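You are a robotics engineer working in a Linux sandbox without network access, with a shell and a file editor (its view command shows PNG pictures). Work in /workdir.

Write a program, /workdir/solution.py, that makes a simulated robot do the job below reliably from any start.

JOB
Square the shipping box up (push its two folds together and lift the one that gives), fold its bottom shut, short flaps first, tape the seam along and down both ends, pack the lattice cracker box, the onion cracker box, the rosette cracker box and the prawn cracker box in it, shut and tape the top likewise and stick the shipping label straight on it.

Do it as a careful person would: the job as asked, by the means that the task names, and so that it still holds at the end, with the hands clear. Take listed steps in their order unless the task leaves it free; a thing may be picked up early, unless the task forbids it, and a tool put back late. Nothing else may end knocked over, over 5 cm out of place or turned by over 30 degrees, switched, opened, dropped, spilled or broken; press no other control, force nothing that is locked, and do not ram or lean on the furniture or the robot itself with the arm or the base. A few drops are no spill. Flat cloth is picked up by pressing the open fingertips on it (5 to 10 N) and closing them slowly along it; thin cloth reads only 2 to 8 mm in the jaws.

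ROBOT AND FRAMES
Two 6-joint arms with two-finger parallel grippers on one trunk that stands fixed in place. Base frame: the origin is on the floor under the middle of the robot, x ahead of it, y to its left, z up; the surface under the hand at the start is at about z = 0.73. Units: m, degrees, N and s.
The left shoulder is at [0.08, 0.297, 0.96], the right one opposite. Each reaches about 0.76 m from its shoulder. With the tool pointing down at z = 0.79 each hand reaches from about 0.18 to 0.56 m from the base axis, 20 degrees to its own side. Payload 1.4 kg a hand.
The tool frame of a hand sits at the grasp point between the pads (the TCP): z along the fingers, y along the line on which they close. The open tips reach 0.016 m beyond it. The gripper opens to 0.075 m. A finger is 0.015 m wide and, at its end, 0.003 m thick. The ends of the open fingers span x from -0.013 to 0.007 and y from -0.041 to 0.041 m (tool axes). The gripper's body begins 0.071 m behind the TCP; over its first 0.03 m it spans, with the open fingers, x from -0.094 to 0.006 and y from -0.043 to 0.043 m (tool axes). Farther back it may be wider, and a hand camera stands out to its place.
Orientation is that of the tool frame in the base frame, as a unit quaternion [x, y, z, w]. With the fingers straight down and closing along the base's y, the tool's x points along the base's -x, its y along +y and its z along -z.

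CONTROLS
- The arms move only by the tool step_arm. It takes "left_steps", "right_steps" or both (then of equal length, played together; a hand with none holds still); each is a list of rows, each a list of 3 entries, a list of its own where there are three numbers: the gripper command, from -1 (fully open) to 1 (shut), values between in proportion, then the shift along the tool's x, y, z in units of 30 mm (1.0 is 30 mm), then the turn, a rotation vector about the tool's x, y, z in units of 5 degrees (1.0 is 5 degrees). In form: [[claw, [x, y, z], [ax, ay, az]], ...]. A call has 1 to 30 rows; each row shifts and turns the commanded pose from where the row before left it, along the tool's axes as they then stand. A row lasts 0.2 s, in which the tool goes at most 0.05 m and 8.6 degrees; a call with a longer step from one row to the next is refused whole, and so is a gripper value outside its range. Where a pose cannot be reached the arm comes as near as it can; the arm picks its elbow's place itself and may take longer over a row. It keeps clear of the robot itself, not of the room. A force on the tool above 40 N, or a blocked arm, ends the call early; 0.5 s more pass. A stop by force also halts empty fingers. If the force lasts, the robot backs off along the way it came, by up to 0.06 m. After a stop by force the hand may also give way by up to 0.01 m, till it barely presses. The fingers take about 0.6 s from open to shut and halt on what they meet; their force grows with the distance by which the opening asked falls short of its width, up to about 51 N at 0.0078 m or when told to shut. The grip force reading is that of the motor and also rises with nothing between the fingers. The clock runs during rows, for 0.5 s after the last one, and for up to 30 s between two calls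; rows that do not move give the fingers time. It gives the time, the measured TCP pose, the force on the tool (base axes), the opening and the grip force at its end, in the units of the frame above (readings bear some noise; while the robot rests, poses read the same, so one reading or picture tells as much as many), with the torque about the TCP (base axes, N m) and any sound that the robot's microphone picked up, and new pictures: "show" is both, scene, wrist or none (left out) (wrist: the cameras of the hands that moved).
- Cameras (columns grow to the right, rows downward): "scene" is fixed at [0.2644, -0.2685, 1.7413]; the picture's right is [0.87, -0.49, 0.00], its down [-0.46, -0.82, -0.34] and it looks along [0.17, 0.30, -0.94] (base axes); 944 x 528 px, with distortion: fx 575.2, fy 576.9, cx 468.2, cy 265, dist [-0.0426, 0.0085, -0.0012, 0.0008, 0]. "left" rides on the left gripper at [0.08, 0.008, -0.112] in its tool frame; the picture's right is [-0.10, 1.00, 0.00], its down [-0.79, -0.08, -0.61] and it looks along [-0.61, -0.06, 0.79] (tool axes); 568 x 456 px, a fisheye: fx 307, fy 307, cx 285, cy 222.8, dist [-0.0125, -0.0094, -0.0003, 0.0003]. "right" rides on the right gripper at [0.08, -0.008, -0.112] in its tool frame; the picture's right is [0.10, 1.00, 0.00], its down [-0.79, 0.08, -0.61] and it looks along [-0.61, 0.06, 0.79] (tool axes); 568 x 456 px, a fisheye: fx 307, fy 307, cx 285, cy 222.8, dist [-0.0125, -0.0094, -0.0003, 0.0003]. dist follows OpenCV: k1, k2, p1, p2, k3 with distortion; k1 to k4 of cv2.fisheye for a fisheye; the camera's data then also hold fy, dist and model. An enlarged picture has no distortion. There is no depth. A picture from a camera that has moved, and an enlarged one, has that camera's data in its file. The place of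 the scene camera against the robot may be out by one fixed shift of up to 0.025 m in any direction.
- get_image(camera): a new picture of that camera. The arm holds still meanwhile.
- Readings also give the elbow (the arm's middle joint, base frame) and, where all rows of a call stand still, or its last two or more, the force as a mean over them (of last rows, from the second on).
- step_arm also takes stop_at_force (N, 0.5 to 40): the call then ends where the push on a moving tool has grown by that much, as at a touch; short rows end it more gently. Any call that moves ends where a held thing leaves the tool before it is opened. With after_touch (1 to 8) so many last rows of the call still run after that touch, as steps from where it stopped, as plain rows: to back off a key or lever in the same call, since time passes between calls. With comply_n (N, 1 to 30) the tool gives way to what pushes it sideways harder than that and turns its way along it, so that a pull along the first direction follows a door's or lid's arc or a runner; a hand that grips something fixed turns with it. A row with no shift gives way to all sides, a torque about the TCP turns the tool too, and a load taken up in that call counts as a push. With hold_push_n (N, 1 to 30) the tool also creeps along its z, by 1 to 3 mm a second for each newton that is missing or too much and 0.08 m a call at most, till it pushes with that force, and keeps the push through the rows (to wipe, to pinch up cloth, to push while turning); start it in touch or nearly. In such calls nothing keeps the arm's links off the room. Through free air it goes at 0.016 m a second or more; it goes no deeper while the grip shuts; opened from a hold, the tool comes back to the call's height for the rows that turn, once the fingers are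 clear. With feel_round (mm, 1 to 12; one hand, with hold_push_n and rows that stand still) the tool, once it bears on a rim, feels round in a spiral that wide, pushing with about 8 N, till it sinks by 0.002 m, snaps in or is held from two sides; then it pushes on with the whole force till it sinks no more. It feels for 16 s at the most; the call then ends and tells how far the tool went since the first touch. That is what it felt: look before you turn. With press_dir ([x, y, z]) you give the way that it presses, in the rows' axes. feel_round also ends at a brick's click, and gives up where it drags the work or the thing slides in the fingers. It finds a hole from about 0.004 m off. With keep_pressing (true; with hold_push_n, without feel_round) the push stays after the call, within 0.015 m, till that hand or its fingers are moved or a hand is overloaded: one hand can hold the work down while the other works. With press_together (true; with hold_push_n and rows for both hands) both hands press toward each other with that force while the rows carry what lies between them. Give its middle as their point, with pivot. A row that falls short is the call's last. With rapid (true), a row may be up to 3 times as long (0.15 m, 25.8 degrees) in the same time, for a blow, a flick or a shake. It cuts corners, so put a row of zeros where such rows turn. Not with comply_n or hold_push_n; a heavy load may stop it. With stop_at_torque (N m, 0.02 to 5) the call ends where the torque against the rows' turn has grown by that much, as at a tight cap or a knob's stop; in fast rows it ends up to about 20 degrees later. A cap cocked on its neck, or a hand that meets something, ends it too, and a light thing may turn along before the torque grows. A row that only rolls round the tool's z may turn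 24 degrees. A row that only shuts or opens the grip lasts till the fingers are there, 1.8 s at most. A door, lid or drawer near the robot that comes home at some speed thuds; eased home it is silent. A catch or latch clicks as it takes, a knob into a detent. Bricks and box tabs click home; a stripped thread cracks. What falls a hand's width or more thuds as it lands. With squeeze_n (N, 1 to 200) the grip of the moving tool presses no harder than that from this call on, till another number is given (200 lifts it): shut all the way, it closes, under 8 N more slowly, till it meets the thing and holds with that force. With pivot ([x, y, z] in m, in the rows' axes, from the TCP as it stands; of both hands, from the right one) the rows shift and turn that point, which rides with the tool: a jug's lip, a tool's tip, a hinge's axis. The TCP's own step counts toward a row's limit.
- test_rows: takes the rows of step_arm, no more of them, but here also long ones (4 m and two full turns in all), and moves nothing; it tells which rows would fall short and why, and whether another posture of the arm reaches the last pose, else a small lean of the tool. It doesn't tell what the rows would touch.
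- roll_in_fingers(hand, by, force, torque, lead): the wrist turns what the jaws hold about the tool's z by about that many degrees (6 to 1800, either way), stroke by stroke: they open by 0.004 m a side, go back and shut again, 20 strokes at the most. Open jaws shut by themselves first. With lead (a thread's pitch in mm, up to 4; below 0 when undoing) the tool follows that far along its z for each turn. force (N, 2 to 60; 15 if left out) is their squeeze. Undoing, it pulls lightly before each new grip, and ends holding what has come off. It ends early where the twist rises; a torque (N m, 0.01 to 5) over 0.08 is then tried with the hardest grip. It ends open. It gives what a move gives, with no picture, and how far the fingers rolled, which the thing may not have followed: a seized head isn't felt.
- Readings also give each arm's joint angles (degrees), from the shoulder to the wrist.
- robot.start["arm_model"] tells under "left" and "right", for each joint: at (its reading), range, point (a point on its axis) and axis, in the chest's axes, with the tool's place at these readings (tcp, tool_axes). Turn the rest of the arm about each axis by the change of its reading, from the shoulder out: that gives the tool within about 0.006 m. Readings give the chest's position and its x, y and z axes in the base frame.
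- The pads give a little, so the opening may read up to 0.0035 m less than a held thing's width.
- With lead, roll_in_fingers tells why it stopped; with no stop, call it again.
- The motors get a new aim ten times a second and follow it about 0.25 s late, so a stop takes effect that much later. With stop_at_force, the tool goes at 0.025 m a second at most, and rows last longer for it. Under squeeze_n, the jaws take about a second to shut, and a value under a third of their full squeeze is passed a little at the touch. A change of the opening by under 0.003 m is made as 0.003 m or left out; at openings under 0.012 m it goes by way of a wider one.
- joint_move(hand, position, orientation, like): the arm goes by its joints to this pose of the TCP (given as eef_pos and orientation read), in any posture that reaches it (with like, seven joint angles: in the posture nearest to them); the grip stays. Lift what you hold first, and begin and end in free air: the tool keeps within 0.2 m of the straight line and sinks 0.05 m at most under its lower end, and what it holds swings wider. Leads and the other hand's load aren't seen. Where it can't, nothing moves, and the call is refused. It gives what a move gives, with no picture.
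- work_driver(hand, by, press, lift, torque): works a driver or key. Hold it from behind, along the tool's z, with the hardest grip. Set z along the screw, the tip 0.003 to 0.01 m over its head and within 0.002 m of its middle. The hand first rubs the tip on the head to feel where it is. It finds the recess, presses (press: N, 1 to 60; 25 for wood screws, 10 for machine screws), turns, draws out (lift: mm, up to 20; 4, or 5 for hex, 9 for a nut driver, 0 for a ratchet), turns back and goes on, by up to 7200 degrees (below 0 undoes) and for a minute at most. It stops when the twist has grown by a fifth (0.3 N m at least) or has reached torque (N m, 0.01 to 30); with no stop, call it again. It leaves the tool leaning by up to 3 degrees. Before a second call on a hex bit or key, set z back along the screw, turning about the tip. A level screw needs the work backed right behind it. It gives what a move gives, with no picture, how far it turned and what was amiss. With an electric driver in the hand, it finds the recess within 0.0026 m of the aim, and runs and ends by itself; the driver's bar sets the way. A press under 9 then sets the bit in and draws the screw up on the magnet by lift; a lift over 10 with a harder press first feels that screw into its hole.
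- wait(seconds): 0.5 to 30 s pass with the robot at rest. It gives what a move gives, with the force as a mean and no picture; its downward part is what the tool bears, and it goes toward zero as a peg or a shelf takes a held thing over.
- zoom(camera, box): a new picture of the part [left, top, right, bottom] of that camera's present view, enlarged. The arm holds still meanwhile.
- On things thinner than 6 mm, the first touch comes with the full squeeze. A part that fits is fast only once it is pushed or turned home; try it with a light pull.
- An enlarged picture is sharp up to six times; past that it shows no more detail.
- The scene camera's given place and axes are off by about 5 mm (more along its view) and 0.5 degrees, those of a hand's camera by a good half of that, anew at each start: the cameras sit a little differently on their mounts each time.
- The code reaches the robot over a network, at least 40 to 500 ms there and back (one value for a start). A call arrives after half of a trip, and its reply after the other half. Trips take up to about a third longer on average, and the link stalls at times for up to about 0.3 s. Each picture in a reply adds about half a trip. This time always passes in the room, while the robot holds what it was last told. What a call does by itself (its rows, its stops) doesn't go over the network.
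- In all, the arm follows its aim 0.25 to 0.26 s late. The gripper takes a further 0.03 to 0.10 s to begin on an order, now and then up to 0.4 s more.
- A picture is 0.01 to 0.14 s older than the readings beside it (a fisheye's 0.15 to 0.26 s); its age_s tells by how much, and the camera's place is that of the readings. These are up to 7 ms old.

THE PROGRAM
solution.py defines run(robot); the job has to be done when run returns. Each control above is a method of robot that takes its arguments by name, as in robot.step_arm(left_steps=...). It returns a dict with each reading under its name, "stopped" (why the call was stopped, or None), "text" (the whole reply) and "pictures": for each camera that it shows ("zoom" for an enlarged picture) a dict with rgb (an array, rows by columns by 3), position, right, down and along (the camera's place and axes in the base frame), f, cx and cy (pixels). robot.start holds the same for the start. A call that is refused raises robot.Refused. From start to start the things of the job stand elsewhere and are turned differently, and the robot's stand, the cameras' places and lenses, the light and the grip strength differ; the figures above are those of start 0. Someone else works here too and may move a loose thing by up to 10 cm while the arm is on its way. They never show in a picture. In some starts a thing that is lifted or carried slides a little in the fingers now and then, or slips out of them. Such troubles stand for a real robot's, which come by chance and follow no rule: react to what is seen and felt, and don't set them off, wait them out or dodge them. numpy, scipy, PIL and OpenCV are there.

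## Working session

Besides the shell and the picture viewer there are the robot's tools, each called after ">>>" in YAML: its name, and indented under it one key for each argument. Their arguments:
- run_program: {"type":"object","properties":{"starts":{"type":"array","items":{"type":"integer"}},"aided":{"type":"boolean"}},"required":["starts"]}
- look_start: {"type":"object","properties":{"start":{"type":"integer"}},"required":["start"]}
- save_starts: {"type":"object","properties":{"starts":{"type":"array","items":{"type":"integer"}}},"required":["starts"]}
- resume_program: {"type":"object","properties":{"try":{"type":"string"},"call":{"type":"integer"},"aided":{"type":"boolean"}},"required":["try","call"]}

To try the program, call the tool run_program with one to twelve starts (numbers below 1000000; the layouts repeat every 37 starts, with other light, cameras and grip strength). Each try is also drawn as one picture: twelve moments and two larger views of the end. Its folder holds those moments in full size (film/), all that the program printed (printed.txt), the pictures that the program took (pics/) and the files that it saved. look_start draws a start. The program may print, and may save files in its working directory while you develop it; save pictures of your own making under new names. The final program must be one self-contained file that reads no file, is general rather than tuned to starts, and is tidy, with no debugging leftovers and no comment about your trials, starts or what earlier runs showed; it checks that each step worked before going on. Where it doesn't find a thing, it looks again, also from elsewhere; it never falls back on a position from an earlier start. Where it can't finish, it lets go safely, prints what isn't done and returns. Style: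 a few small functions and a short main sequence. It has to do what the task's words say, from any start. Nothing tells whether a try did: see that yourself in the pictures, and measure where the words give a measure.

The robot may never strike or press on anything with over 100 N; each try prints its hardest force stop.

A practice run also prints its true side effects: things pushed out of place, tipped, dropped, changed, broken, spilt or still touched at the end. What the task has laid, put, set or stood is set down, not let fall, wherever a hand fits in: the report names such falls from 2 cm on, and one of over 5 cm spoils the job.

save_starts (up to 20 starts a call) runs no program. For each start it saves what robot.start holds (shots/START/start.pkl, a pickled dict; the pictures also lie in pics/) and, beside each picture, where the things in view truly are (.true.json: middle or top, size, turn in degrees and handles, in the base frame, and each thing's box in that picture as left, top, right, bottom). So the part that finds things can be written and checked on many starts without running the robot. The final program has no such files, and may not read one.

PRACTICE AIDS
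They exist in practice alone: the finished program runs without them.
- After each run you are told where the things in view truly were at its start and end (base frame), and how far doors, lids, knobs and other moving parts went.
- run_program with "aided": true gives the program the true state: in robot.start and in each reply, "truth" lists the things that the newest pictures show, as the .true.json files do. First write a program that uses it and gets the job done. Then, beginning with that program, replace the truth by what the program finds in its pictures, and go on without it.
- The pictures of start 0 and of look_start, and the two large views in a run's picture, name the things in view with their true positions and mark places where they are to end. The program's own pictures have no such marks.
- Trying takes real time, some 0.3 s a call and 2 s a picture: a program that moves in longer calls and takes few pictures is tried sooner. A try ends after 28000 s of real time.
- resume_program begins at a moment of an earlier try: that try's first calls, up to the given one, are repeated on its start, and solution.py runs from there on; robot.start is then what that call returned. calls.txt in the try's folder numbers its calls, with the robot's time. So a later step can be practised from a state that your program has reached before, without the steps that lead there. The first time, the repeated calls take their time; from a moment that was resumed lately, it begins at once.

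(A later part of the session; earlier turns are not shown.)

```bash
cd /workdir; cat src/c_vision.py src/d_scene.py
```

```text
# ---------------------------------------------------------------- seeing
# A model is an array of faces, each (middle, half side, half side), and the colour that each face has.

def ramp(v, zero, one):
    return np.clip((v - zero) / (one - zero), 0, 1)


COLOURS = dict(  # of a = ln(red / green), b = ln(green / blue) and v = ln(brightness), each less the table's
    card=lambda a, b, v: ramp(a + 0.5 * b, 0.1, 0.2) * ramp(b, -0.02, 0.06),
    table=lambda a, b, v: ramp(abs(a), 0.12, 0.08) * ramp(b - a, -0.035, -0.01) * ramp(b, 0.25, 0.15) * ramp(v, -0.9, -0.6),
    beyond=lambda a, b, v: 1 - COLOURS["table"](a, b, v),
    paper=lambda a, b, v: ramp(b - a, -0.04, -0.07) * ramp(abs(a + 0.035), 0.085, 0.05) * ramp(v, -0.8, -0.6),
    band=lambda a, b, v: ramp(b - a, -0.04, -0.08) * ramp(abs(a - 0.11), 0.24, 0.17) * ramp(b, 0.03, -0.02) * ramp(v, -1, -0.7),
    lattice=lambda a, b, v: ramp(a + b, 0.55, 0.8) * ramp(b - 0.5 * a, 0, 0.1),
    onion=lambda a, b, v: ramp(b - a, 0.2, 0.45) * ramp(a, 0, -0.1),
    rosette=lambda a, b, v: ramp(a - b, 0.3, 0.5) * ramp(b, -0.05, -0.15),
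    prawn=lambda a, b, v: ramp(-a - b, 0.35, 0.6) * ramp(b, -0.1, -0.25),
    red=lambda a, b, v: ramp(a - np.maximum(b, -2 * b), 0.3, 0.5),
    roll=lambda a, b, v: ramp(a + b, 0.4, 0.6) * ramp(b - 0.5 * a, 0, 0.1),
    dark=lambda a, b, v: ramp(v, -0.7, -1) * ramp(np.hypot(a, b), 0.27, 0.2))


def camera_pose(picture):
    u, _, v = np.linalg.svd(np.array([picture["right"], picture["down"], picture["along"]]).T)
    return pose(picture["position"], u @ v)


class View:
    """A picture, its camera's pose, how uncertain that is, and which pixels the robot leaves free."""

    def __init__(self, picture, T, spread, tone=0.):
        self.picture, self.T, self.spread = picture, T, np.repeat(spread, 3)
        logs = np.log(cv2.GaussianBlur(picture["rgb"].astype(np.float32), (0, 0), 1.1) + 4)
        self.tones = np.stack([logs[..., 0] - logs[..., 1], logs[..., 1] - logs[..., 2], logs.mean(-1)], -1) - np.float32(tone)
        self.size = np.array(logs.shape[1::-1])
        self.free = np.ones(logs.shape[:2], np.float32)

    def pixels(self, P):
        """Where points, given in the camera's frame, show in the picture."""
        p = self.picture
        k = p.get("dist", np.zeros(5))
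        if p.get("model") == "fisheye":
            r = length(P[:, :2]) + 1e-12
            t = np.arctan2(r, P[:, 2])
            xy = P[:, :2] * (t * np.polyval(np.r_[k[::-1], 1], t * t) / r)[:, None]
        else:
            xy = np.clip(P[:, :2] / np.maximum(P[:, 2:], 1e-3), -1.6, 1.6)
            r = (xy * xy).sum(1, keepdims=True)
            xy = xy * (1 + k[0] * r + k[1] * r * r + 2 * xy @ [[k[3]], [k[2]]]) + r * [k[3], k[2]]
        return xy * [p["f"], p.get("fy", p["f"])] + [p["cx"], p["cy"]]

    def hide(self, points):
        P = place(inverse(self.T), points)
        P = P[P[:, 2] > 0.1 * length(P)]
        if len(P) > 2:
            cv2.fillConvexPoly(self.free, cv2.convexHull(self.pixels(P).astype(np.int32)), 0)

    def hide_arm(self, arm, own):
        """Marks what an arm covers; of the camera's own arm, the gripper and the rim of the lens."""
        centres, radii = arm.spheres()
        parts = [range(18), (18, 19, 22, 23), (20, 21), (24, 25, 26), range(26, 31)] * (not own) + [range(31, len(radii))]
        ball = unit(grid(*[(-1, 1e-3, 1)] * 3))
        for part in map(list, parts):
            self.hide((centres[part, None] + (radii[part, None, None] + 0.012 * (not own)) * ball).reshape(-1, 3))
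        if own:
            gap = arm.width / 2
            hulls = [[(x, side * y, z) for back, z, thick in ((-0.015, 0.018, 0.006), (-0.055, -0.025, 0.014), (-0.094, -0.07, 0.03))
                      for x in (0.009, back) for y in (gap - 0.003, gap + thick)] for side in (1, -1)]
            for P in map(np.array, hulls + [grid((0.008, -0.094), (-0.05, 0.05), (-0.069, -0.11))]):
                self.hide(place(self.T @ inverse(arm.mount), ((2 * P[:, None] + P) / 3).reshape(-1, 3)))
            v, u = np.indices(self.free.shape)
            self.free *= np.hypot(u - self.picture["cx"], v - self.picture["cy"]) < 295

    def colour(self, name):
        return COLOURS[name](*np.moveaxis(self.tones, -1, 0)).astype(np.float32)

    def usable(self, colours):
        """Dark pixels count as hidden by the robot unless something dark is sought."""
        return self.free if "dark" in colours else self.free * (1 - self.colour("dark"))

    def layers(self, colours):
        return [self.colour(name) for name in colours] + [self.tones[..., 2].copy(), self.usable(colours)]


def moved(T, faces):
    out = faces @ T[:3, :3].T
    out[:, 0] += T[:3, 3]
    return out


def first_hit(faces, rays):
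    """For each ray from the origin, the face that it meets first, or -1."""
    k = np.linalg.inv(faces.transpose(0, 2, 1) + 1e-9 * EYE) @ rays.T
    inside = (np.abs(k[:, 1:]) < k[:, :1]).all(1)
    return np.where(inside.any(0), np.where(inside, k[:, 0], 0).argmax(0), -1)


def border(faces, step):
    """Points round each face: its number, the weights of its three rows, and the row that runs along there."""
    rows = []
    for (k, face), i, side in itertools.product(enumerate(faces), (1, 2), (-1, 1)):
        n = int(np.clip(2 * length(face[i]) / step, 2, 24))
        along = np.c_[(np.arange(n) + 0.5) / n * 2 - 1, np.full(n, side)]
        rows.append(np.c_[np.full(n, k), np.ones(n), np.roll(along, i - 1, 1), np.full(n, i)])
    rows = np.vstack(rows)
    return rows[:, 0].astype(int), rows[:, 1:4], rows[:, 4].astype(int)


class Edges:
    """The borders of a model that one view shows, and how their pixels move with the model's parameters."""

    def __init__(self, view, shapes, step, colour, spacing):
        faces = shapes[0]
        k, weights, row = border(faces, spacing)
        P, along = np.einsum("ni,nij->nj", weights, faces[k]), unit(faces[k, row])
        inward = unit(np.cross(P, along))
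        inward *= 0.0015 * np.sign(((faces[k, 0] - P) * inward).sum(1, keepdims=True))
        uv = view.pixels(P)
        seen = (first_hit(faces, P + inward) == k) & (P[:, 2] > 0.02) & ((uv > 2) & (uv < view.size - 3)).all(1)
        k, weights, P, along, inward, uv = (v[seen] for v in (k, weights, P, along, inward, uv))
        behind = first_hit(faces, P - inward)
        self.view, self.uv, self.face, self.colour = view, uv, k, colour[k]
        self.outline = (behind < 0) | (colour[behind] != colour[k])
        normal = unit((view.pixels(P + 1e-3 * along) - uv)[:, ::-1] * [1, -1] + 1e-12)
        across = ((view.pixels(P + inward) - uv) * normal).sum(1)
        self.normal, self.scale = normal * np.sign(across)[:, None], np.abs(across) / 0.0015 + 1
        self.motion = np.stack([(view.pixels(np.einsum("ni,nij->nj", weights, s[k])) - uv) / step for s in shapes[1:]], -1)
        self.slope = np.einsum("ni,nip->np", self.normal, self.motion)

    def strength(self, uv, layers, gap):
        """How much the pixels uv look like these borders."""
        def sample(p):
            p = np.clip(p, 0, self.view.size - 1).astype(np.float32)
            values = np.array([cv2.remap(layer, p, None, cv2.INTER_LINEAR) for layer in layers])
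            return np.take_along_axis(values, self.colour[None, None], 0)[0], values[-2], values[-1]

        (inside, light, free), (outside, shade, free_too) = sample(uv + gap * self.normal), sample(uv - gap * self.normal)
        crease = 0.4 * inside * np.minimum(np.abs(light - shade) / 0.15, 1)
        return np.minimum(free, free_too) * np.where(self.outline, inside - outside, crease)


class Fit:
    """Fits shape(x), an array of faces, to views, starting at most reach off.

    Leaves x, the nudges of the cameras, the covariance of both, how many points of the outline were found,
    and their share of those that should have been.
    """

    def __init__(self, shape, colours, guess, spread, views, reach=0.02, spacing=0.012):
        self.shape, self.views, self.spacing, self.n = shape, views, spacing, len(guess)
        names = sorted(set(colours))
        self.colour = np.array([names.index(name) for name in colours])
        self.guess = np.r_[guess, np.zeros(6 * len(views))]
        self.spread = np.concatenate([spread] + [view.spread for view in views])
        self.state, self.information = np.zeros(len(self.guess)), np.eye(len(self.guess))
        self.layers = {view: view.layers(names) for view in views}
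        while reach > 0.002:
            self.scatter(reach)
            reach *= 0.55
        for window in (0.005, 0.004, 0.003, 0.002):
            self.polish(window)
        values = self.guess + self.state * self.spread
        self.x, self.nudges = values[:self.n], values[self.n:].reshape(-1, 6)
        self.covariance = np.linalg.inv(self.information) * np.outer(self.spread, self.spread)

    def edges(self):
        values = self.guess + self.spread * (self.state + 1e-3 * np.eye(len(self.state) + 1, len(self.state), -1))
        shapes = [self.shape(v[:self.n]) for v in values[:self.n + 1]]
        found = []
        for i, view in enumerate(self.views):
            own = self.n + 6 * i + np.arange(6)
            eyes = [inverse(nudged(view.T, values[j, own])) for j in np.r_[0, own + 1]]
            edge = Edges(view, [moved(eyes[0], s) for s in shapes] + [moved(eye, shapes[0]) for eye in eyes[1:]],
                         1e-3, self.colour, self.spacing)
            columns = np.eye(len(self.state))[np.r_[np.arange(self.n), own]]
            edge.motion, edge.slope = edge.motion @ columns, edge.slope @ columns
            found += [edge] * (len(edge.uv) > 3)
        return found

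    def scatter(self, reach):
        """Tries random changes of about this size on blurred pictures and keeps the best."""
        edges = self.edges()
        if not edges:
            return
        slope = np.vstack([e.slope / e.scale[:, None] for e in edges])
        stiffness, modes = np.linalg.eigh(slope.T @ slope / len(slope) * 4 / reach ** 2)
        modes = modes / np.sqrt(1 + np.abs(stiffness)) * (stiffness > 0.05)
        gaps = [max(1.2, 0.3 * reach * np.median(e.scale)) for e in edges]
        blurred = [[cv2.GaussianBlur(m, (0, 0), 0.7 * gap) for m in self.layers[e.view]] for e, gap in zip(edges, gaps)]
        best = np.zeros(len(self.state))
        for size in (1, 0.6, 0.35):
            tries = best + size * RANDOM.normal(size=(300, len(best))) @ modes.T * (np.arange(300) > 0)[:, None]
            score = sum(e.strength(e.uv + np.moveaxis(e.motion @ tries.T, -1, 0), layers, gap).sum(1)
                        for e, layers, gap in zip(edges, blurred, gaps))
            best = tries[np.argsort(0.004 * len(slope) * ((self.state + tries) ** 2).sum(1) - score)[:8]].mean(0)
        self.state += best

    def polish(self, window):
        """Pulls each border point to the strongest edge beside it, by weighted least squares."""
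        self.information, pull = np.eye(len(self.state)), -self.state
        self.hits, self.sought = np.zeros((2, len(self.colour)))
        for e in self.edges():
            offsets = np.linspace(-1, 1, 25)[:, None] * np.maximum(window * e.scale, 2)
            strength = e.strength(e.uv + offsets[..., None] * e.normal, self.layers[e.view], 1.5)
            peak = np.maximum(strength - 0.7 * strength.max(0), 0) + 1e-9
            offset, noise = (peak * offsets).sum(0) / peak.sum(0), 0.7 + 0.001 * e.scale
            weight = np.maximum(strength.max(0), 0) / (1 + (offset / noise / 1.5) ** 2) / noise ** 2 / 3
            self.information += e.slope.T @ (weight[:, None] * e.slope)
            pull = pull + e.slope.T @ (weight * offset)
            u, v = np.clip(e.uv + np.array([[[-3]], [[3]]]) * e.normal, 0, e.view.size - 1).astype(int).T
            counts = e.outline & (self.layers[e.view][-1][v, u].min(1) > 0.5)
            np.add.at(self.sought, e.face, counts)
            np.add.at(self.hits, e.face, counts & (strength.max(0) > 0.3))
        self.state += np.linalg.solve(self.information, pull)
        self.share = self.hits.sum() / (self.sought.sum() + 5)


def search(views, model, z, spots, penalty=1., samples=120):
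    """The spot at which the model's colours, seen from above, match the views best, and the mean match."""
    faces, colours = model
    area, eye, cell, corner = length(np.cross(faces[:, 1], faces[:, 2])), np.array([-0.1, 0.01, 2]), 0.004, [-0.3, -1.2]
    k = RANDOM.choice(len(faces), 3000, p=area / area.sum())
    P = np.einsum("ni,nij->nj", np.c_[np.ones(len(k)), RANDOM.uniform(-1, 1, (len(k), 2))], faces[k])
    top = np.flatnonzero(first_hit(moved(pose(-eye), faces), P - eye) == k)[:samples]
    groups = [(colours[face], round(height / 0.03)) for face, height in zip(k[top], P[top, 2])]
    cells, total = grid(range(400), range(500), [0]) * cell + (corner + [0]), np.zeros(len(spots))
    for group in sorted(set(groups)):
        Q, match = P[top][[g == group for g in groups]], 0
        for view in views:
            C = place(inverse(view.T), cells + (z + Q[:, 2].mean()) * Z)
            uv = np.where(C[:, 2:] > 0.3 * length(C)[:, None], view.pixels(C), -9).astype(np.float32)
            evidence = ((1 + penalty) * view.colour(group[0]) - penalty) * view.usable(colours)
            match = match + cv2.remap(evidence, uv.reshape(400, 500, 2), None, cv2.INTER_LINEAR)
        match = cv2.GaussianBlur(np.clip(match, -1, 1), (0, 0), 1.0)
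        ij = np.round((spin(2, spots[:, 2])[:, :2, :2] @ Q[:, :2].T + (spots[:, :2] - corner)[..., None]) / cell).astype(int)
        total += match[np.clip(ij[:, 0], 0, 399), np.clip(ij[:, 1], 0, 499)].sum(1)
    return spots[total.argmax()], total.max() / len(top)


# ---------------------------------------------------------------- the things' shapes

def brick(half, centre=(0, 0, 0)):
    H = np.diag(half)
    return np.array([[s * H[i] + centre, H[i - 1], H[i - 2]] for i in range(3) for s in (1, -1)])


def sheet(x, y, half_x, half_y, z=0.):
    return np.array([[(x, y, z), half_x * X, half_y * Y]])


def disc(centre, radius):
    return np.array([[centre + 1e-6 * k * Z, radius * toward(30 * k), 0.268 * radius * toward(30 * k + 90)] for k in range(6)])


def model(*parts):
    return np.vstack([faces for faces, _ in parts]), [colour for faces, colour in parts for _ in faces]


def carton(shear=90, upper=(0, 0, 0, 0), lower=(0, 0, 0, 0)):
    """The box's faces: for the left, right, near and far wall in turn, the wall, its upper and its lower flap."""
    across, faces = toward(shear), []
    walls = ((-0.111 * X, -across, 0.081, 0.047), (0.111 * X, across, 0.081, 0.047),
             (-0.081 * across, X, 0.111, 0.051), (0.081 * across, -X, 0.111, 0.051))
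    for (middle, run, half, hinge), *angles in zip(walls, upper, lower):
        faces.append([middle, half * run, hinge * Z])
        for end, (along, inward, _) in zip((Z, -Z), toward(angles)):
            out = 0.04 * (along * end + inward * np.cross(Z, run))
            faces.append([middle + hinge * end + out, (half - 0.003) * run, out])
    return np.array(faces)


def cracker_model(colour):
    return model((np.delete(brick((0.0425, 0.027, 0.019)), 4, 0), colour), (sheet(0, -0.0065, 0.0425, 0.0205, 0.019), colour),
                 (sheet(0, 0.0205, 0.0425, 0.0065, 0.019), "band"))


def rim(x, y):
    return np.vstack([sheet(s * x, 0, 0.03, y) for s in (1, -1)] + [sheet(0, s * y, x, 0.03) for s in (1, -1)])


CRACKERS = ("lattice", "onion", "rosette", "prawn")
HUB, ROLLER = np.array([0.1225, 0.022, 0]), np.array([0.229, -0.036, 0])
DRUM = np.array([[HUB + 0.054 * toward(a), 0.0145 * toward(a + 90), 0.025 * Z] for a in range(0, 360, 30)])
LEAF = 0.149 * spin(1, 27)[:, 2]
LYING = pose(R=spin(0, 90))
TABLE_RIM = model((rim(0.33, 0.57), "table"), (rim(0.39, 0.63), "beyond"))
THINGS = dict(  # model, height of its frame, and the middle and half sizes of the room that it takes
    table=(model((sheet(0, 0, 0.362, 0.603), "table")), TABLE, (0, 0, -0.02), (0.36, 0.6, 0.02)),
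    leaflet=(model(([[LEAF, 0.21 * Y, LEAF]], "paper")), TABLE, (0.1, 0, 0.13), (0.105, 0.215, 0.14)),
    flat=(model((moved(LYING, carton(2)), "card")), 0.7365, (0, 0, 0), (0.192, 0.13, 0.006)),
    label=(model((sheet(0, 0, 0.057, 0.038), "paper"), (brick((0.055, 0.06, 0.037), (0.03, 0, -0.038)), "dark")),
           0.805, (0.015, 0, -0.037), (0.073, 0.061, 0.038)),
    gun=(model((brick((0.064, 0.012, 0.016)), "red"), (disc(HUB + 0.026 * Z, 0.036), "red"),
               (disc(HUB + 0.025 * Z, 0.054), "roll"), (DRUM, "roll")), 0.759, (0.09, 0.012, 0), (0.156, 0.066, 0.03)),
    **{name: (cracker_model(name), 0.749, (0, 0, 0), (0.0425, 0.027, 0.019)) for name in CRACKERS})


# ---------------------------------------------------------------- what is where

class Scene:
    """The cameras' calibration and the frames of the things on the table."""

    def __init__(self, rig):
        self.rig, self.at, self.tone = rig, {}, {}
        self.eye, self.eye_spread = camera_pose(rig.robot.start["pictures"]["scene"]), (0.5, 0.012)

    def blocks(self, *but):
        """The room that the things and the two walls beside the table take."""
        blocks = [(T @ pose(THINGS[name][2]), np.array(THINGS[name][3]))
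                  for name, T in self.at.items() if name not in but + ("table",)]
        walls = [((0, 0.72, 0.5), (1.5, 0.1, 1)), ((0.48, 0, 0.5), (0.1, 1.5, 1))] * ("table" in self.at)
        return blocks + [(self.at["table"] @ pose(p), np.array(half)) for p, half in walls]

    def view(self, arm=None, spread=(0.6, 0.0025)):
        """A new picture from a hand's camera or, with no arm, from the scene camera."""
        name = arm.name if arm else "scene"
        picture = self.rig.robot.get_image(camera=name)["pictures"][name]
        view = View(picture, arm.pose @ arm.mount if arm else self.eye, spread if arm else self.eye_spread, self.tone.get(name, 0.))
        for each in self.rig.arms:
            view.hide_arm(each, each is arm)
        return view

    def balance(self, name, views):
        """Takes the tone of the bare table as a camera's zero."""
        tones = []
        for view in views:
            uv = view.pixels(place(inverse(view.T), grid(np.arange(0.36, 0.62, 0.005), np.arange(-0.5, 0.2, 0.005), [TABLE])))
            u, v = uv[((uv > 0) & (uv < view.size)).all(1)].astype(int).T
            tones += list(view.tones[v, u][view.free[v, u] > 0.5])
        tones = np.array([t for t in tones if t[1] - t[0] > 0.05])
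        check(len(tones) > 100, "the %s camera does not show the table" % name)
        self.tone[name] = np.median(tones[tones[:, 2] > np.percentile(tones[:, 2], 90) - 0.3], 0)
        for view in views:
            view.tones -= self.tone[name]

    def everywhere(self, name):
        """The spots on the table at which a thing may lie."""
        if name == "leaflet":
            spots = grid(np.arange(-0.05, 0.19, 0.015), np.arange(-0.3, 0.3, 0.015), range(-25, 26, 5))
        else:
            step, turn = dict(flat=(0.025, 10), gun=(0.018, 9)).get(name, (0.014, 24))
            spots = grid(np.arange(-0.38, 0.3, step), np.arange(-0.6, 0.6, step), range(-180, 180, turn))
        return np.c_[place(self.at["table"], spots * [1, 1, 0])[:, :2], spots[:, 2] + heading_of(self.at["table"])]

    def find(self, name, views, spots=None):
        """Looks for a thing at the spots, or all over the table, and notes its frame if it shows well enough."""
        (faces, colours), z = THINGS[name][:2]
        penalty, reach = (0.6, 0.035) if name == "leaflet" else (1, 0.012)
        spot, _ = search(views, (faces, colours), z, self.everywhere(name) if spots is None else spots, penalty)
        near = grid(*[np.linspace(-1, 1, 7)] * 3) * [0.018, 0.018, 15]
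        spot, match = search(views, (faces, colours), z, spot + np.vstack([near, near + [0, 0, 180 * (name in CRACKERS)]]), penalty)
        fit = Fit(lambda x: moved(level(x, z), faces), colours, spot, (0.02, 0.02, 15), views, reach, 0.008)
        if match < 0.25 or fit.share < 0.5 or fit.covariance[2, 2] > 2 ** 2:
            return False
        self.at[name] = level(fit.x, z)
        if name == "flat" and self.slit_shade(views, 1) > self.slit_shade(views, -1):
            self.at[name] = level(fit.x + [0, 0, 180], z)
        return True

    def slit_shade(self, views, side):
        """How dark it is where the flat box's upper flaps would part; that is nearer to the fold that stays down."""
        shade = 0
        for view in views:
            lines = grid(np.arange(0.018, 0.043, 0.002) * side, np.r_[-0.12:-0.06:0.01, 0.07:0.13:0.01], [0.002])
            u, v = np.clip(view.pixels(place(inverse(view.T) @ self.at["flat"], lines)), 0, view.size - 1).astype(int).T
            light, seen = view.tones[v, u, 2].reshape(13, -1), (view.free[v, u] > 0.5).reshape(13, -1).all(0)
            shade += ((light.max(0) - light.min(0)) * seen).sum()
        return shade

    def find_table(self, view):
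        """Finds the table, and from its known size the scene camera's height and tilt."""
        spot, match = search([view], TABLE_RIM, TABLE, grid(np.arange(0.3, 0.85, 0.02), np.arange(-0.55, 0.1, 0.02), range(-60, 20, 3)), 1, 400)
        faces, colours = THINGS["table"][0]
        fit = Fit(lambda x: moved(level(x, TABLE), faces), colours, spot, (0.04, 0.04, 4), [view], 0.04, 0.02)
        check(fit.share > 0.4, "the table was not found")
        self.at["table"] = level(fit.x, TABLE)

    def whole(self, names):
        """A model of the named things as they stand."""
        return model(*[(moved(self.at[n], faces[None]), colour) for n in names for faces, colour in zip(*THINGS[n][0])])

    def refine(self, views):
        """Fits all known things to the views at once; the first view is the scene camera's, which is corrected too."""
        names = list(self.at)
        fit = Fit(lambda x: np.vstack([moved(level(spot, THINGS[n][1]), THINGS[n][0][0]) for n, spot in zip(names, x.reshape(-1, 3))]),
                  self.whole(names)[1], np.concatenate([spot_of(self.at[n]) for n in names]), (0.02, 0.02, 5) * len(names), views, 0)
        self.at = {n: level(spot, THINGS[n][1]) for n, spot in zip(names, fit.x.reshape(-1, 3))}
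        self.eye = views[0].T = nudged(views[0].T, fit.nudges[0])

    def postures(self, arm, count, targets):
        """Unlike poses of a hand from which its camera shows the targets."""
        share = RANDOM.uniform(size=(6, 3000))
        R = down(arm.side * (45 - 135 * share[0]), 65 * share[1]) @ spin(2, 220 * share[2] - 110)
        T = pose(np.c_[0.15 + 0.4 * share[3], arm.side * (0.55 * share[4] - 0.1), 0.9 + 0.12 * share[5]], R)
        rays = unit(place(inverse(T @ arm.mount), np.array(targets)))
        T = T[(arm.margin(T) > 10) & (rays[..., 2].min(-1) > 0.7) & (rays[..., 1].max(-1) < 0.25)]
        T = T[arm.clearance(T, self.blocks(), OPEN, self.rig.other(arm).spheres(), 0.8) > 0.05]
        check(len(T), "the %s hand has no room to look" % arm.name)
        q, chosen = arm.ik(T), [0]
        while len(chosen) < count:
            chosen.append(length(q[:, None] - q[chosen]).min(1).argmax())
        return T[sorted(set(chosen), key=lambda i: q[i, 5])]

    def calibrate(self, shots):
        """Finds the joints' offsets, the cameras' seats and the scene camera's place from hand pictures of known things."""
        faces, colours = self.whole([n for n in self.at if n != "leaflet"])
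        spread = np.r_[([2] * 5 + [3] + [0.3] * 3 + [0.003] * 3) * 2, 0.012, 0.012, 0.4]
        seats, z = {arm: arm.mount for arm in self.rig.arms}, np.zeros(27)

        def predicted(z, arm, q):
            own = (z * spread)[12 * (arm.side < 0):][:12]
            return inverse(level((z * spread)[24:], 0)) @ arm.fk(q + own[:6]) @ seats[arm] @ nudged(pose(), own[6:])

        for reach, start in ((0.04, (3, 0.012)), (0.012, (1, 0.005))):
            sights = []
            for arm, q, view in shots:
                view.T, view.spread = predicted(z, arm, q), np.repeat(start, 3)
                fit = Fit(lambda x: faces, colours, [], [], [view], reach, 0.02)
                weight = np.linalg.cholesky(np.linalg.inv(fit.covariance + np.diag(np.repeat((0.35, 0.0015), 3) ** 2))).T
                sights += [(arm, q, nudged(view.T, fit.nudges[0]), weight)] * bool(fit.share > 0.55)
            z = least_squares(lambda z: np.concatenate([z] + [w @ difference(predicted(z, arm, q), T) for arm, q, T, w in sights]),
                              z, loss="soft_l1", f_scale=1.5, max_nfev=10).x
        world = level((z * spread)[24:], 0)
        self.eye, self.at = world @ self.eye, {name: world @ T for name, T in self.at.items()}
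        for arm, q, view in shots:
            view.T, view.spread = world @ predicted(z, arm, q), np.repeat((0.6, 0.0025), 3)
        for arm, own in zip(self.rig.arms, (z * spread)[:24].reshape(2, 12)):
            check(sum(sight[0] is arm for sight in sights) > 1, "the %s camera does not show the things" % arm.name)
            arm.offset, arm.mount = own[:6], seats[arm] @ nudged(pose(), own[6:])
            arm.q, arm.aim = arm.q + arm.offset, arm.fk(arm.ik(arm.aim) + arm.offset)

    def park(self, arm):
        """Folds an arm up out of the way."""
        goal = arm.fk(np.array([5 if arm.side > 0 else -65, -35, 110, 65, 90, 0]))
        self.rig.transit(arm, goal, self.blocks() + [(pose((0.5, 0, TABLE)), np.array([1, 1, 0.085]))] * ("flat" not in self.at))

    def survey(self):
        """Finds everything, and calibrates the arms and cameras on the way."""
        for arm in self.rig.arms:
            self.park(arm)
        overview = self.view()
        self.balance("scene", [overview])
        self.find_table(overview)
        for name in list(THINGS)[1:]:
            self.find(name, [overview])
        self.refine([overview])
        self.eye_spread, shots = (0.08, 0.001), []
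        centre = self.at["flat"][:3, 3] if "flat" in self.at else place(self.at["table"], (-0.2, 0, 0))
        for arm in self.rig.arms:
            targets = [centre, place(self.at["table"], (-0.2, 0.3 * arm.side if arm.side > 0 else 0.1, 0))]
            for T in self.postures(arm, 6, targets):
                self.rig.transit(arm, T, self.blocks() + [(pose((0.5, 0, TABLE)), np.array([1, 1, 0.085]))])
                self.rig.grip(arm, OPEN, 1)
                shots.append((arm, arm.q, self.view(arm)))
            self.balance(arm.name, [view for owner, _, view in shots if owner is arm])
            self.park(arm)
        self.calibrate(shots)
        overview.T, overview.spread = self.eye, np.repeat(self.eye_spread, 3)
        views = [overview] + [view for _, _, view in shots]
        for name in sorted(set(THINGS) - set(self.at)):
            self.find(name, views) or self.seek(name)
        self.refine(views)

    def seek(self, name):
        """Looks for a thing again, from the scene camera and with the hands over one part of the table after another."""
        for arm, across in ((self.rig.right, -0.4), (self.rig.left, 0.4), (self.rig.right, -0.1), (self.rig.left, 0.1)):
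            if len(arm.held) == 0:
                views = []
                for T in self.postures(arm, 2, [place(self.at["table"], (-0.2, across, 0))]):
                    self.rig.transit(arm, T, self.blocks(name))
                    views.append(self.view(arm))
                self.park(arm)
                if self.find(name, views + [self.view()]):
                    return
        raise Trouble("the %s was not found" % name)
```

```bash
cd /workdir; cat src/y_dev.py src/z_test1.py dev/build.sh; cat /tmp/h2.py; ls runs/085_start31 runs/085_start31/pics runs/085_start6/pics; ls runs | tail -8
```

```text
import builtins, pickle, time as _time, traceback
np.set_printoptions(precision=3, suppress=True, linewidth=220)
_log = open("log.txt", "w")
def log(*a, **k):
    builtins.print(*a, **k, file=_log); _log.flush()
print = log
TRUTH = {}
class Spy:
    def __init__(s, robot):
        s.r, s.start, s.Refused, s.t = robot, robot.start, robot.Refused, 0; s.note(robot.start)
    def note(s, r):
        for t in r.get("truth", []): TRUTH[t["name"]] = dict(t, when=s.r._n)
        s.t = r.get("time", s.t)
        if r.get("stopped"): log("  STOP", s.r._n - 1, r["stopped"][:110])
        for l in r["text"].split("\n"):
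            if "out of reach" in l: log("  SHORT", s.r._n - 1, l[:10], l[l.find(":"):][:130])
        return r
    def __getattr__(s, name):
        return lambda **k: s.note(getattr(s.r, name)(**k))
def true_spot(name):
    if name == "flat":
        i = TRUTH["shipping box inside"]; return np.r_[(np.array(i["top"]) + 0.08 * toward(i["yaw"]) + 0.045 * toward(i["yaw"] + 90))[:2], i["yaw"]]
    t = TRUTH.get(dict(label="shipping label", gun="red tape gun").get(name, name + " cracker box"))
    if not t: return None
    if name == "gun": return np.r_[(np.array(t["centre"]) + spin(2, t["yaw"]) @ [-0.0934, -0.017, 0])[:2], t["yaw"]]
    return np.r_[t["centre"][:2], t["yaw"] + 90 * (name == "label")]
def off(name, T):
    t = true_spot(name)
    if t is None: return str(spot_of(T))
    d = spot_of(T) - t; return "%.0f,%.0f/%.0f" % (d[0] * 1000, d[1] * 1000, wrapped(d[2]))
def save(job, tag):
    rig = job.rig; robot = rig.robot; rig.robot = None
    pickle.dump(job, open(f"state_{tag}.pkl", "wb")); rig.robot = robot
    log(f"== {tag} call {robot.r._n - 1} t={robot.t:.0f} cpu={_time.process_time():.0f}")
_find = Scene.find
def find(s, name, views, spots=None):
    ok = _find(s, name, views, spots); log(" find", name, len(views), ok and off(name, s.at[name]), end=";"); return ok
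Scene.find = find
def run(robot):
    scene = Scene(Rig(Spy(robot)))
    try: scene.survey()
    except Exception: log(traceback.format_exc()[-700:])
    log("\n", [(n, off(n, T)) for n, T in scene.at.items()], scene.rig.left.offset.round(1), scene.rig.right.offset.round(1), (scene.eye[:3, 3] - robot.start["pictures"]["scene"]["position"]) * 1000)
    save(scene, "survey")
#!/bin/bash
# build.sh [dev files]: src/[a-x]_*.py + the given files -> solution.py
cd /workdir/src; cat [a-x]_*.py "$@" > ../solution.py; python3 -c "import ast;ast.parse(open('../solution.py').read())"
import os,sys,glob,json,pickle,time; os.chdir('/tmp')
from PIL import Image
exec(''.join(open(f).read() for f in sorted(glob.glob('/workdir/src/[a-x]_*.py'))))
np.set_printoptions(precision=3,suppress=True,linewidth=200)
def tile(ims,cols,w,out='/workdir/pics/a.png'):
    ims=[cv2.resize(i,(w,int(i.shape[0]*w/i.shape[1])),interpolation=cv2.INTER_AREA) for i in ims]; h=max(i.shape[0] for i in ims); o=np.zeros((h*-(-len(ims)//cols),w*cols,3),np.uint8)
    for k,i in enumerate(ims): o[k//cols*h:k//cols*h+len(i),k%cols*w:k%cols*w+w]=i
    Image.fromarray(o).save(out)
def loadpic(f):
    p=json.load(open(f[:-4]+'.json')); p['rgb']=np.array(Image.open(f).convert('RGB')); p['dist']=np.array(p.get('dist',[0]*5)); return p
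def draw(view,fits=(),r=1):
    im=np.ascontiguousarray(view.picture['rgb']).copy(); im[view.free<0.5]=im[view.free<0.5]//2+np.array([0,0,60],np.uint8)
    for f in fits:
        for e in f.edges():
            if e.view is view:
                for (u,v),o in zip(e.uv,e.outline): cv2.circle(im,(int(round(u)),int(round(v))),r,(255,0,0) if o else (0,255,255),-1)
    return im
class Fake:
    class Refused(Exception): pass
    def __init__(s,n): s.start=pickle.load(open(f'/workdir/shots/{n}/start.pkl','rb'))
    def get_image(s,camera): return s.start
    def step_arm(s,**k):
        for h in('left','right'):
            if h+'_steps' in k:
                T=pose(s.start[h+'_eef_pos'],Rotation.from_quat(s.start[h+'_orientation']).as_matrix())
                for g,d,w in k[h+'_steps']: T=T@pose(np.array(d)*0.03,Rotation.from_rotvec(np.array(w)*5,degrees=True).as_matrix())
                s.start[h+'_eef_pos']=T[:3,3]; s.start[h+'_orientation']=Rotation.from_matrix(T[:3,:3]).as_quat(); s.start[h+'_grip_width']=(1-g)*0.0375
        return s.start
runs/085_start31:
calls.txt
film
film.png
log.txt
pics
printed.txt
solution.py
state_survey.pkl

runs/085_start31/pics:
000_left.json
000_left.png
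000_right.json
000_right.png
000_scene.json
000_scene.png
004_scene.json
004_scene.png

runs/085_start6/pics:
000_left.json
000_left.png
000_right.json
000_right.png
000_scene.json
000_scene.png
004_scene.json
004_scene.png
008_left.json
008_left.png
012_left.json
012_left.png
016_left.json
016_left.png
019_left.json
019_left.png
023_left.json
023_left.png
027_left.json
027_left.png
033_right.json
033_right.png
037_right.json
037_right.png
041_right.json
041_right.png
045_right.json
045_right.png
049_right.json
049_right.png
052_right.json
052_right.png
057_right.json
057_right.png
059_right.json
059_right.png
062_scene.json
062_scene.png
064_left.json
064_left.png
067_left.json
067_left.png
069_scene.json
069_scene.png
072_right.json
072_right.png
074_right.json
074_right.png
077_scene.json
077_scene.png
079_left.json
079_left.png
082_left.json
082_left.png
084_scene.json
084_scene.png
084_start13
084_start25
084_start29
084_start3
085_start21
085_start28
085_start31
085_start6
```

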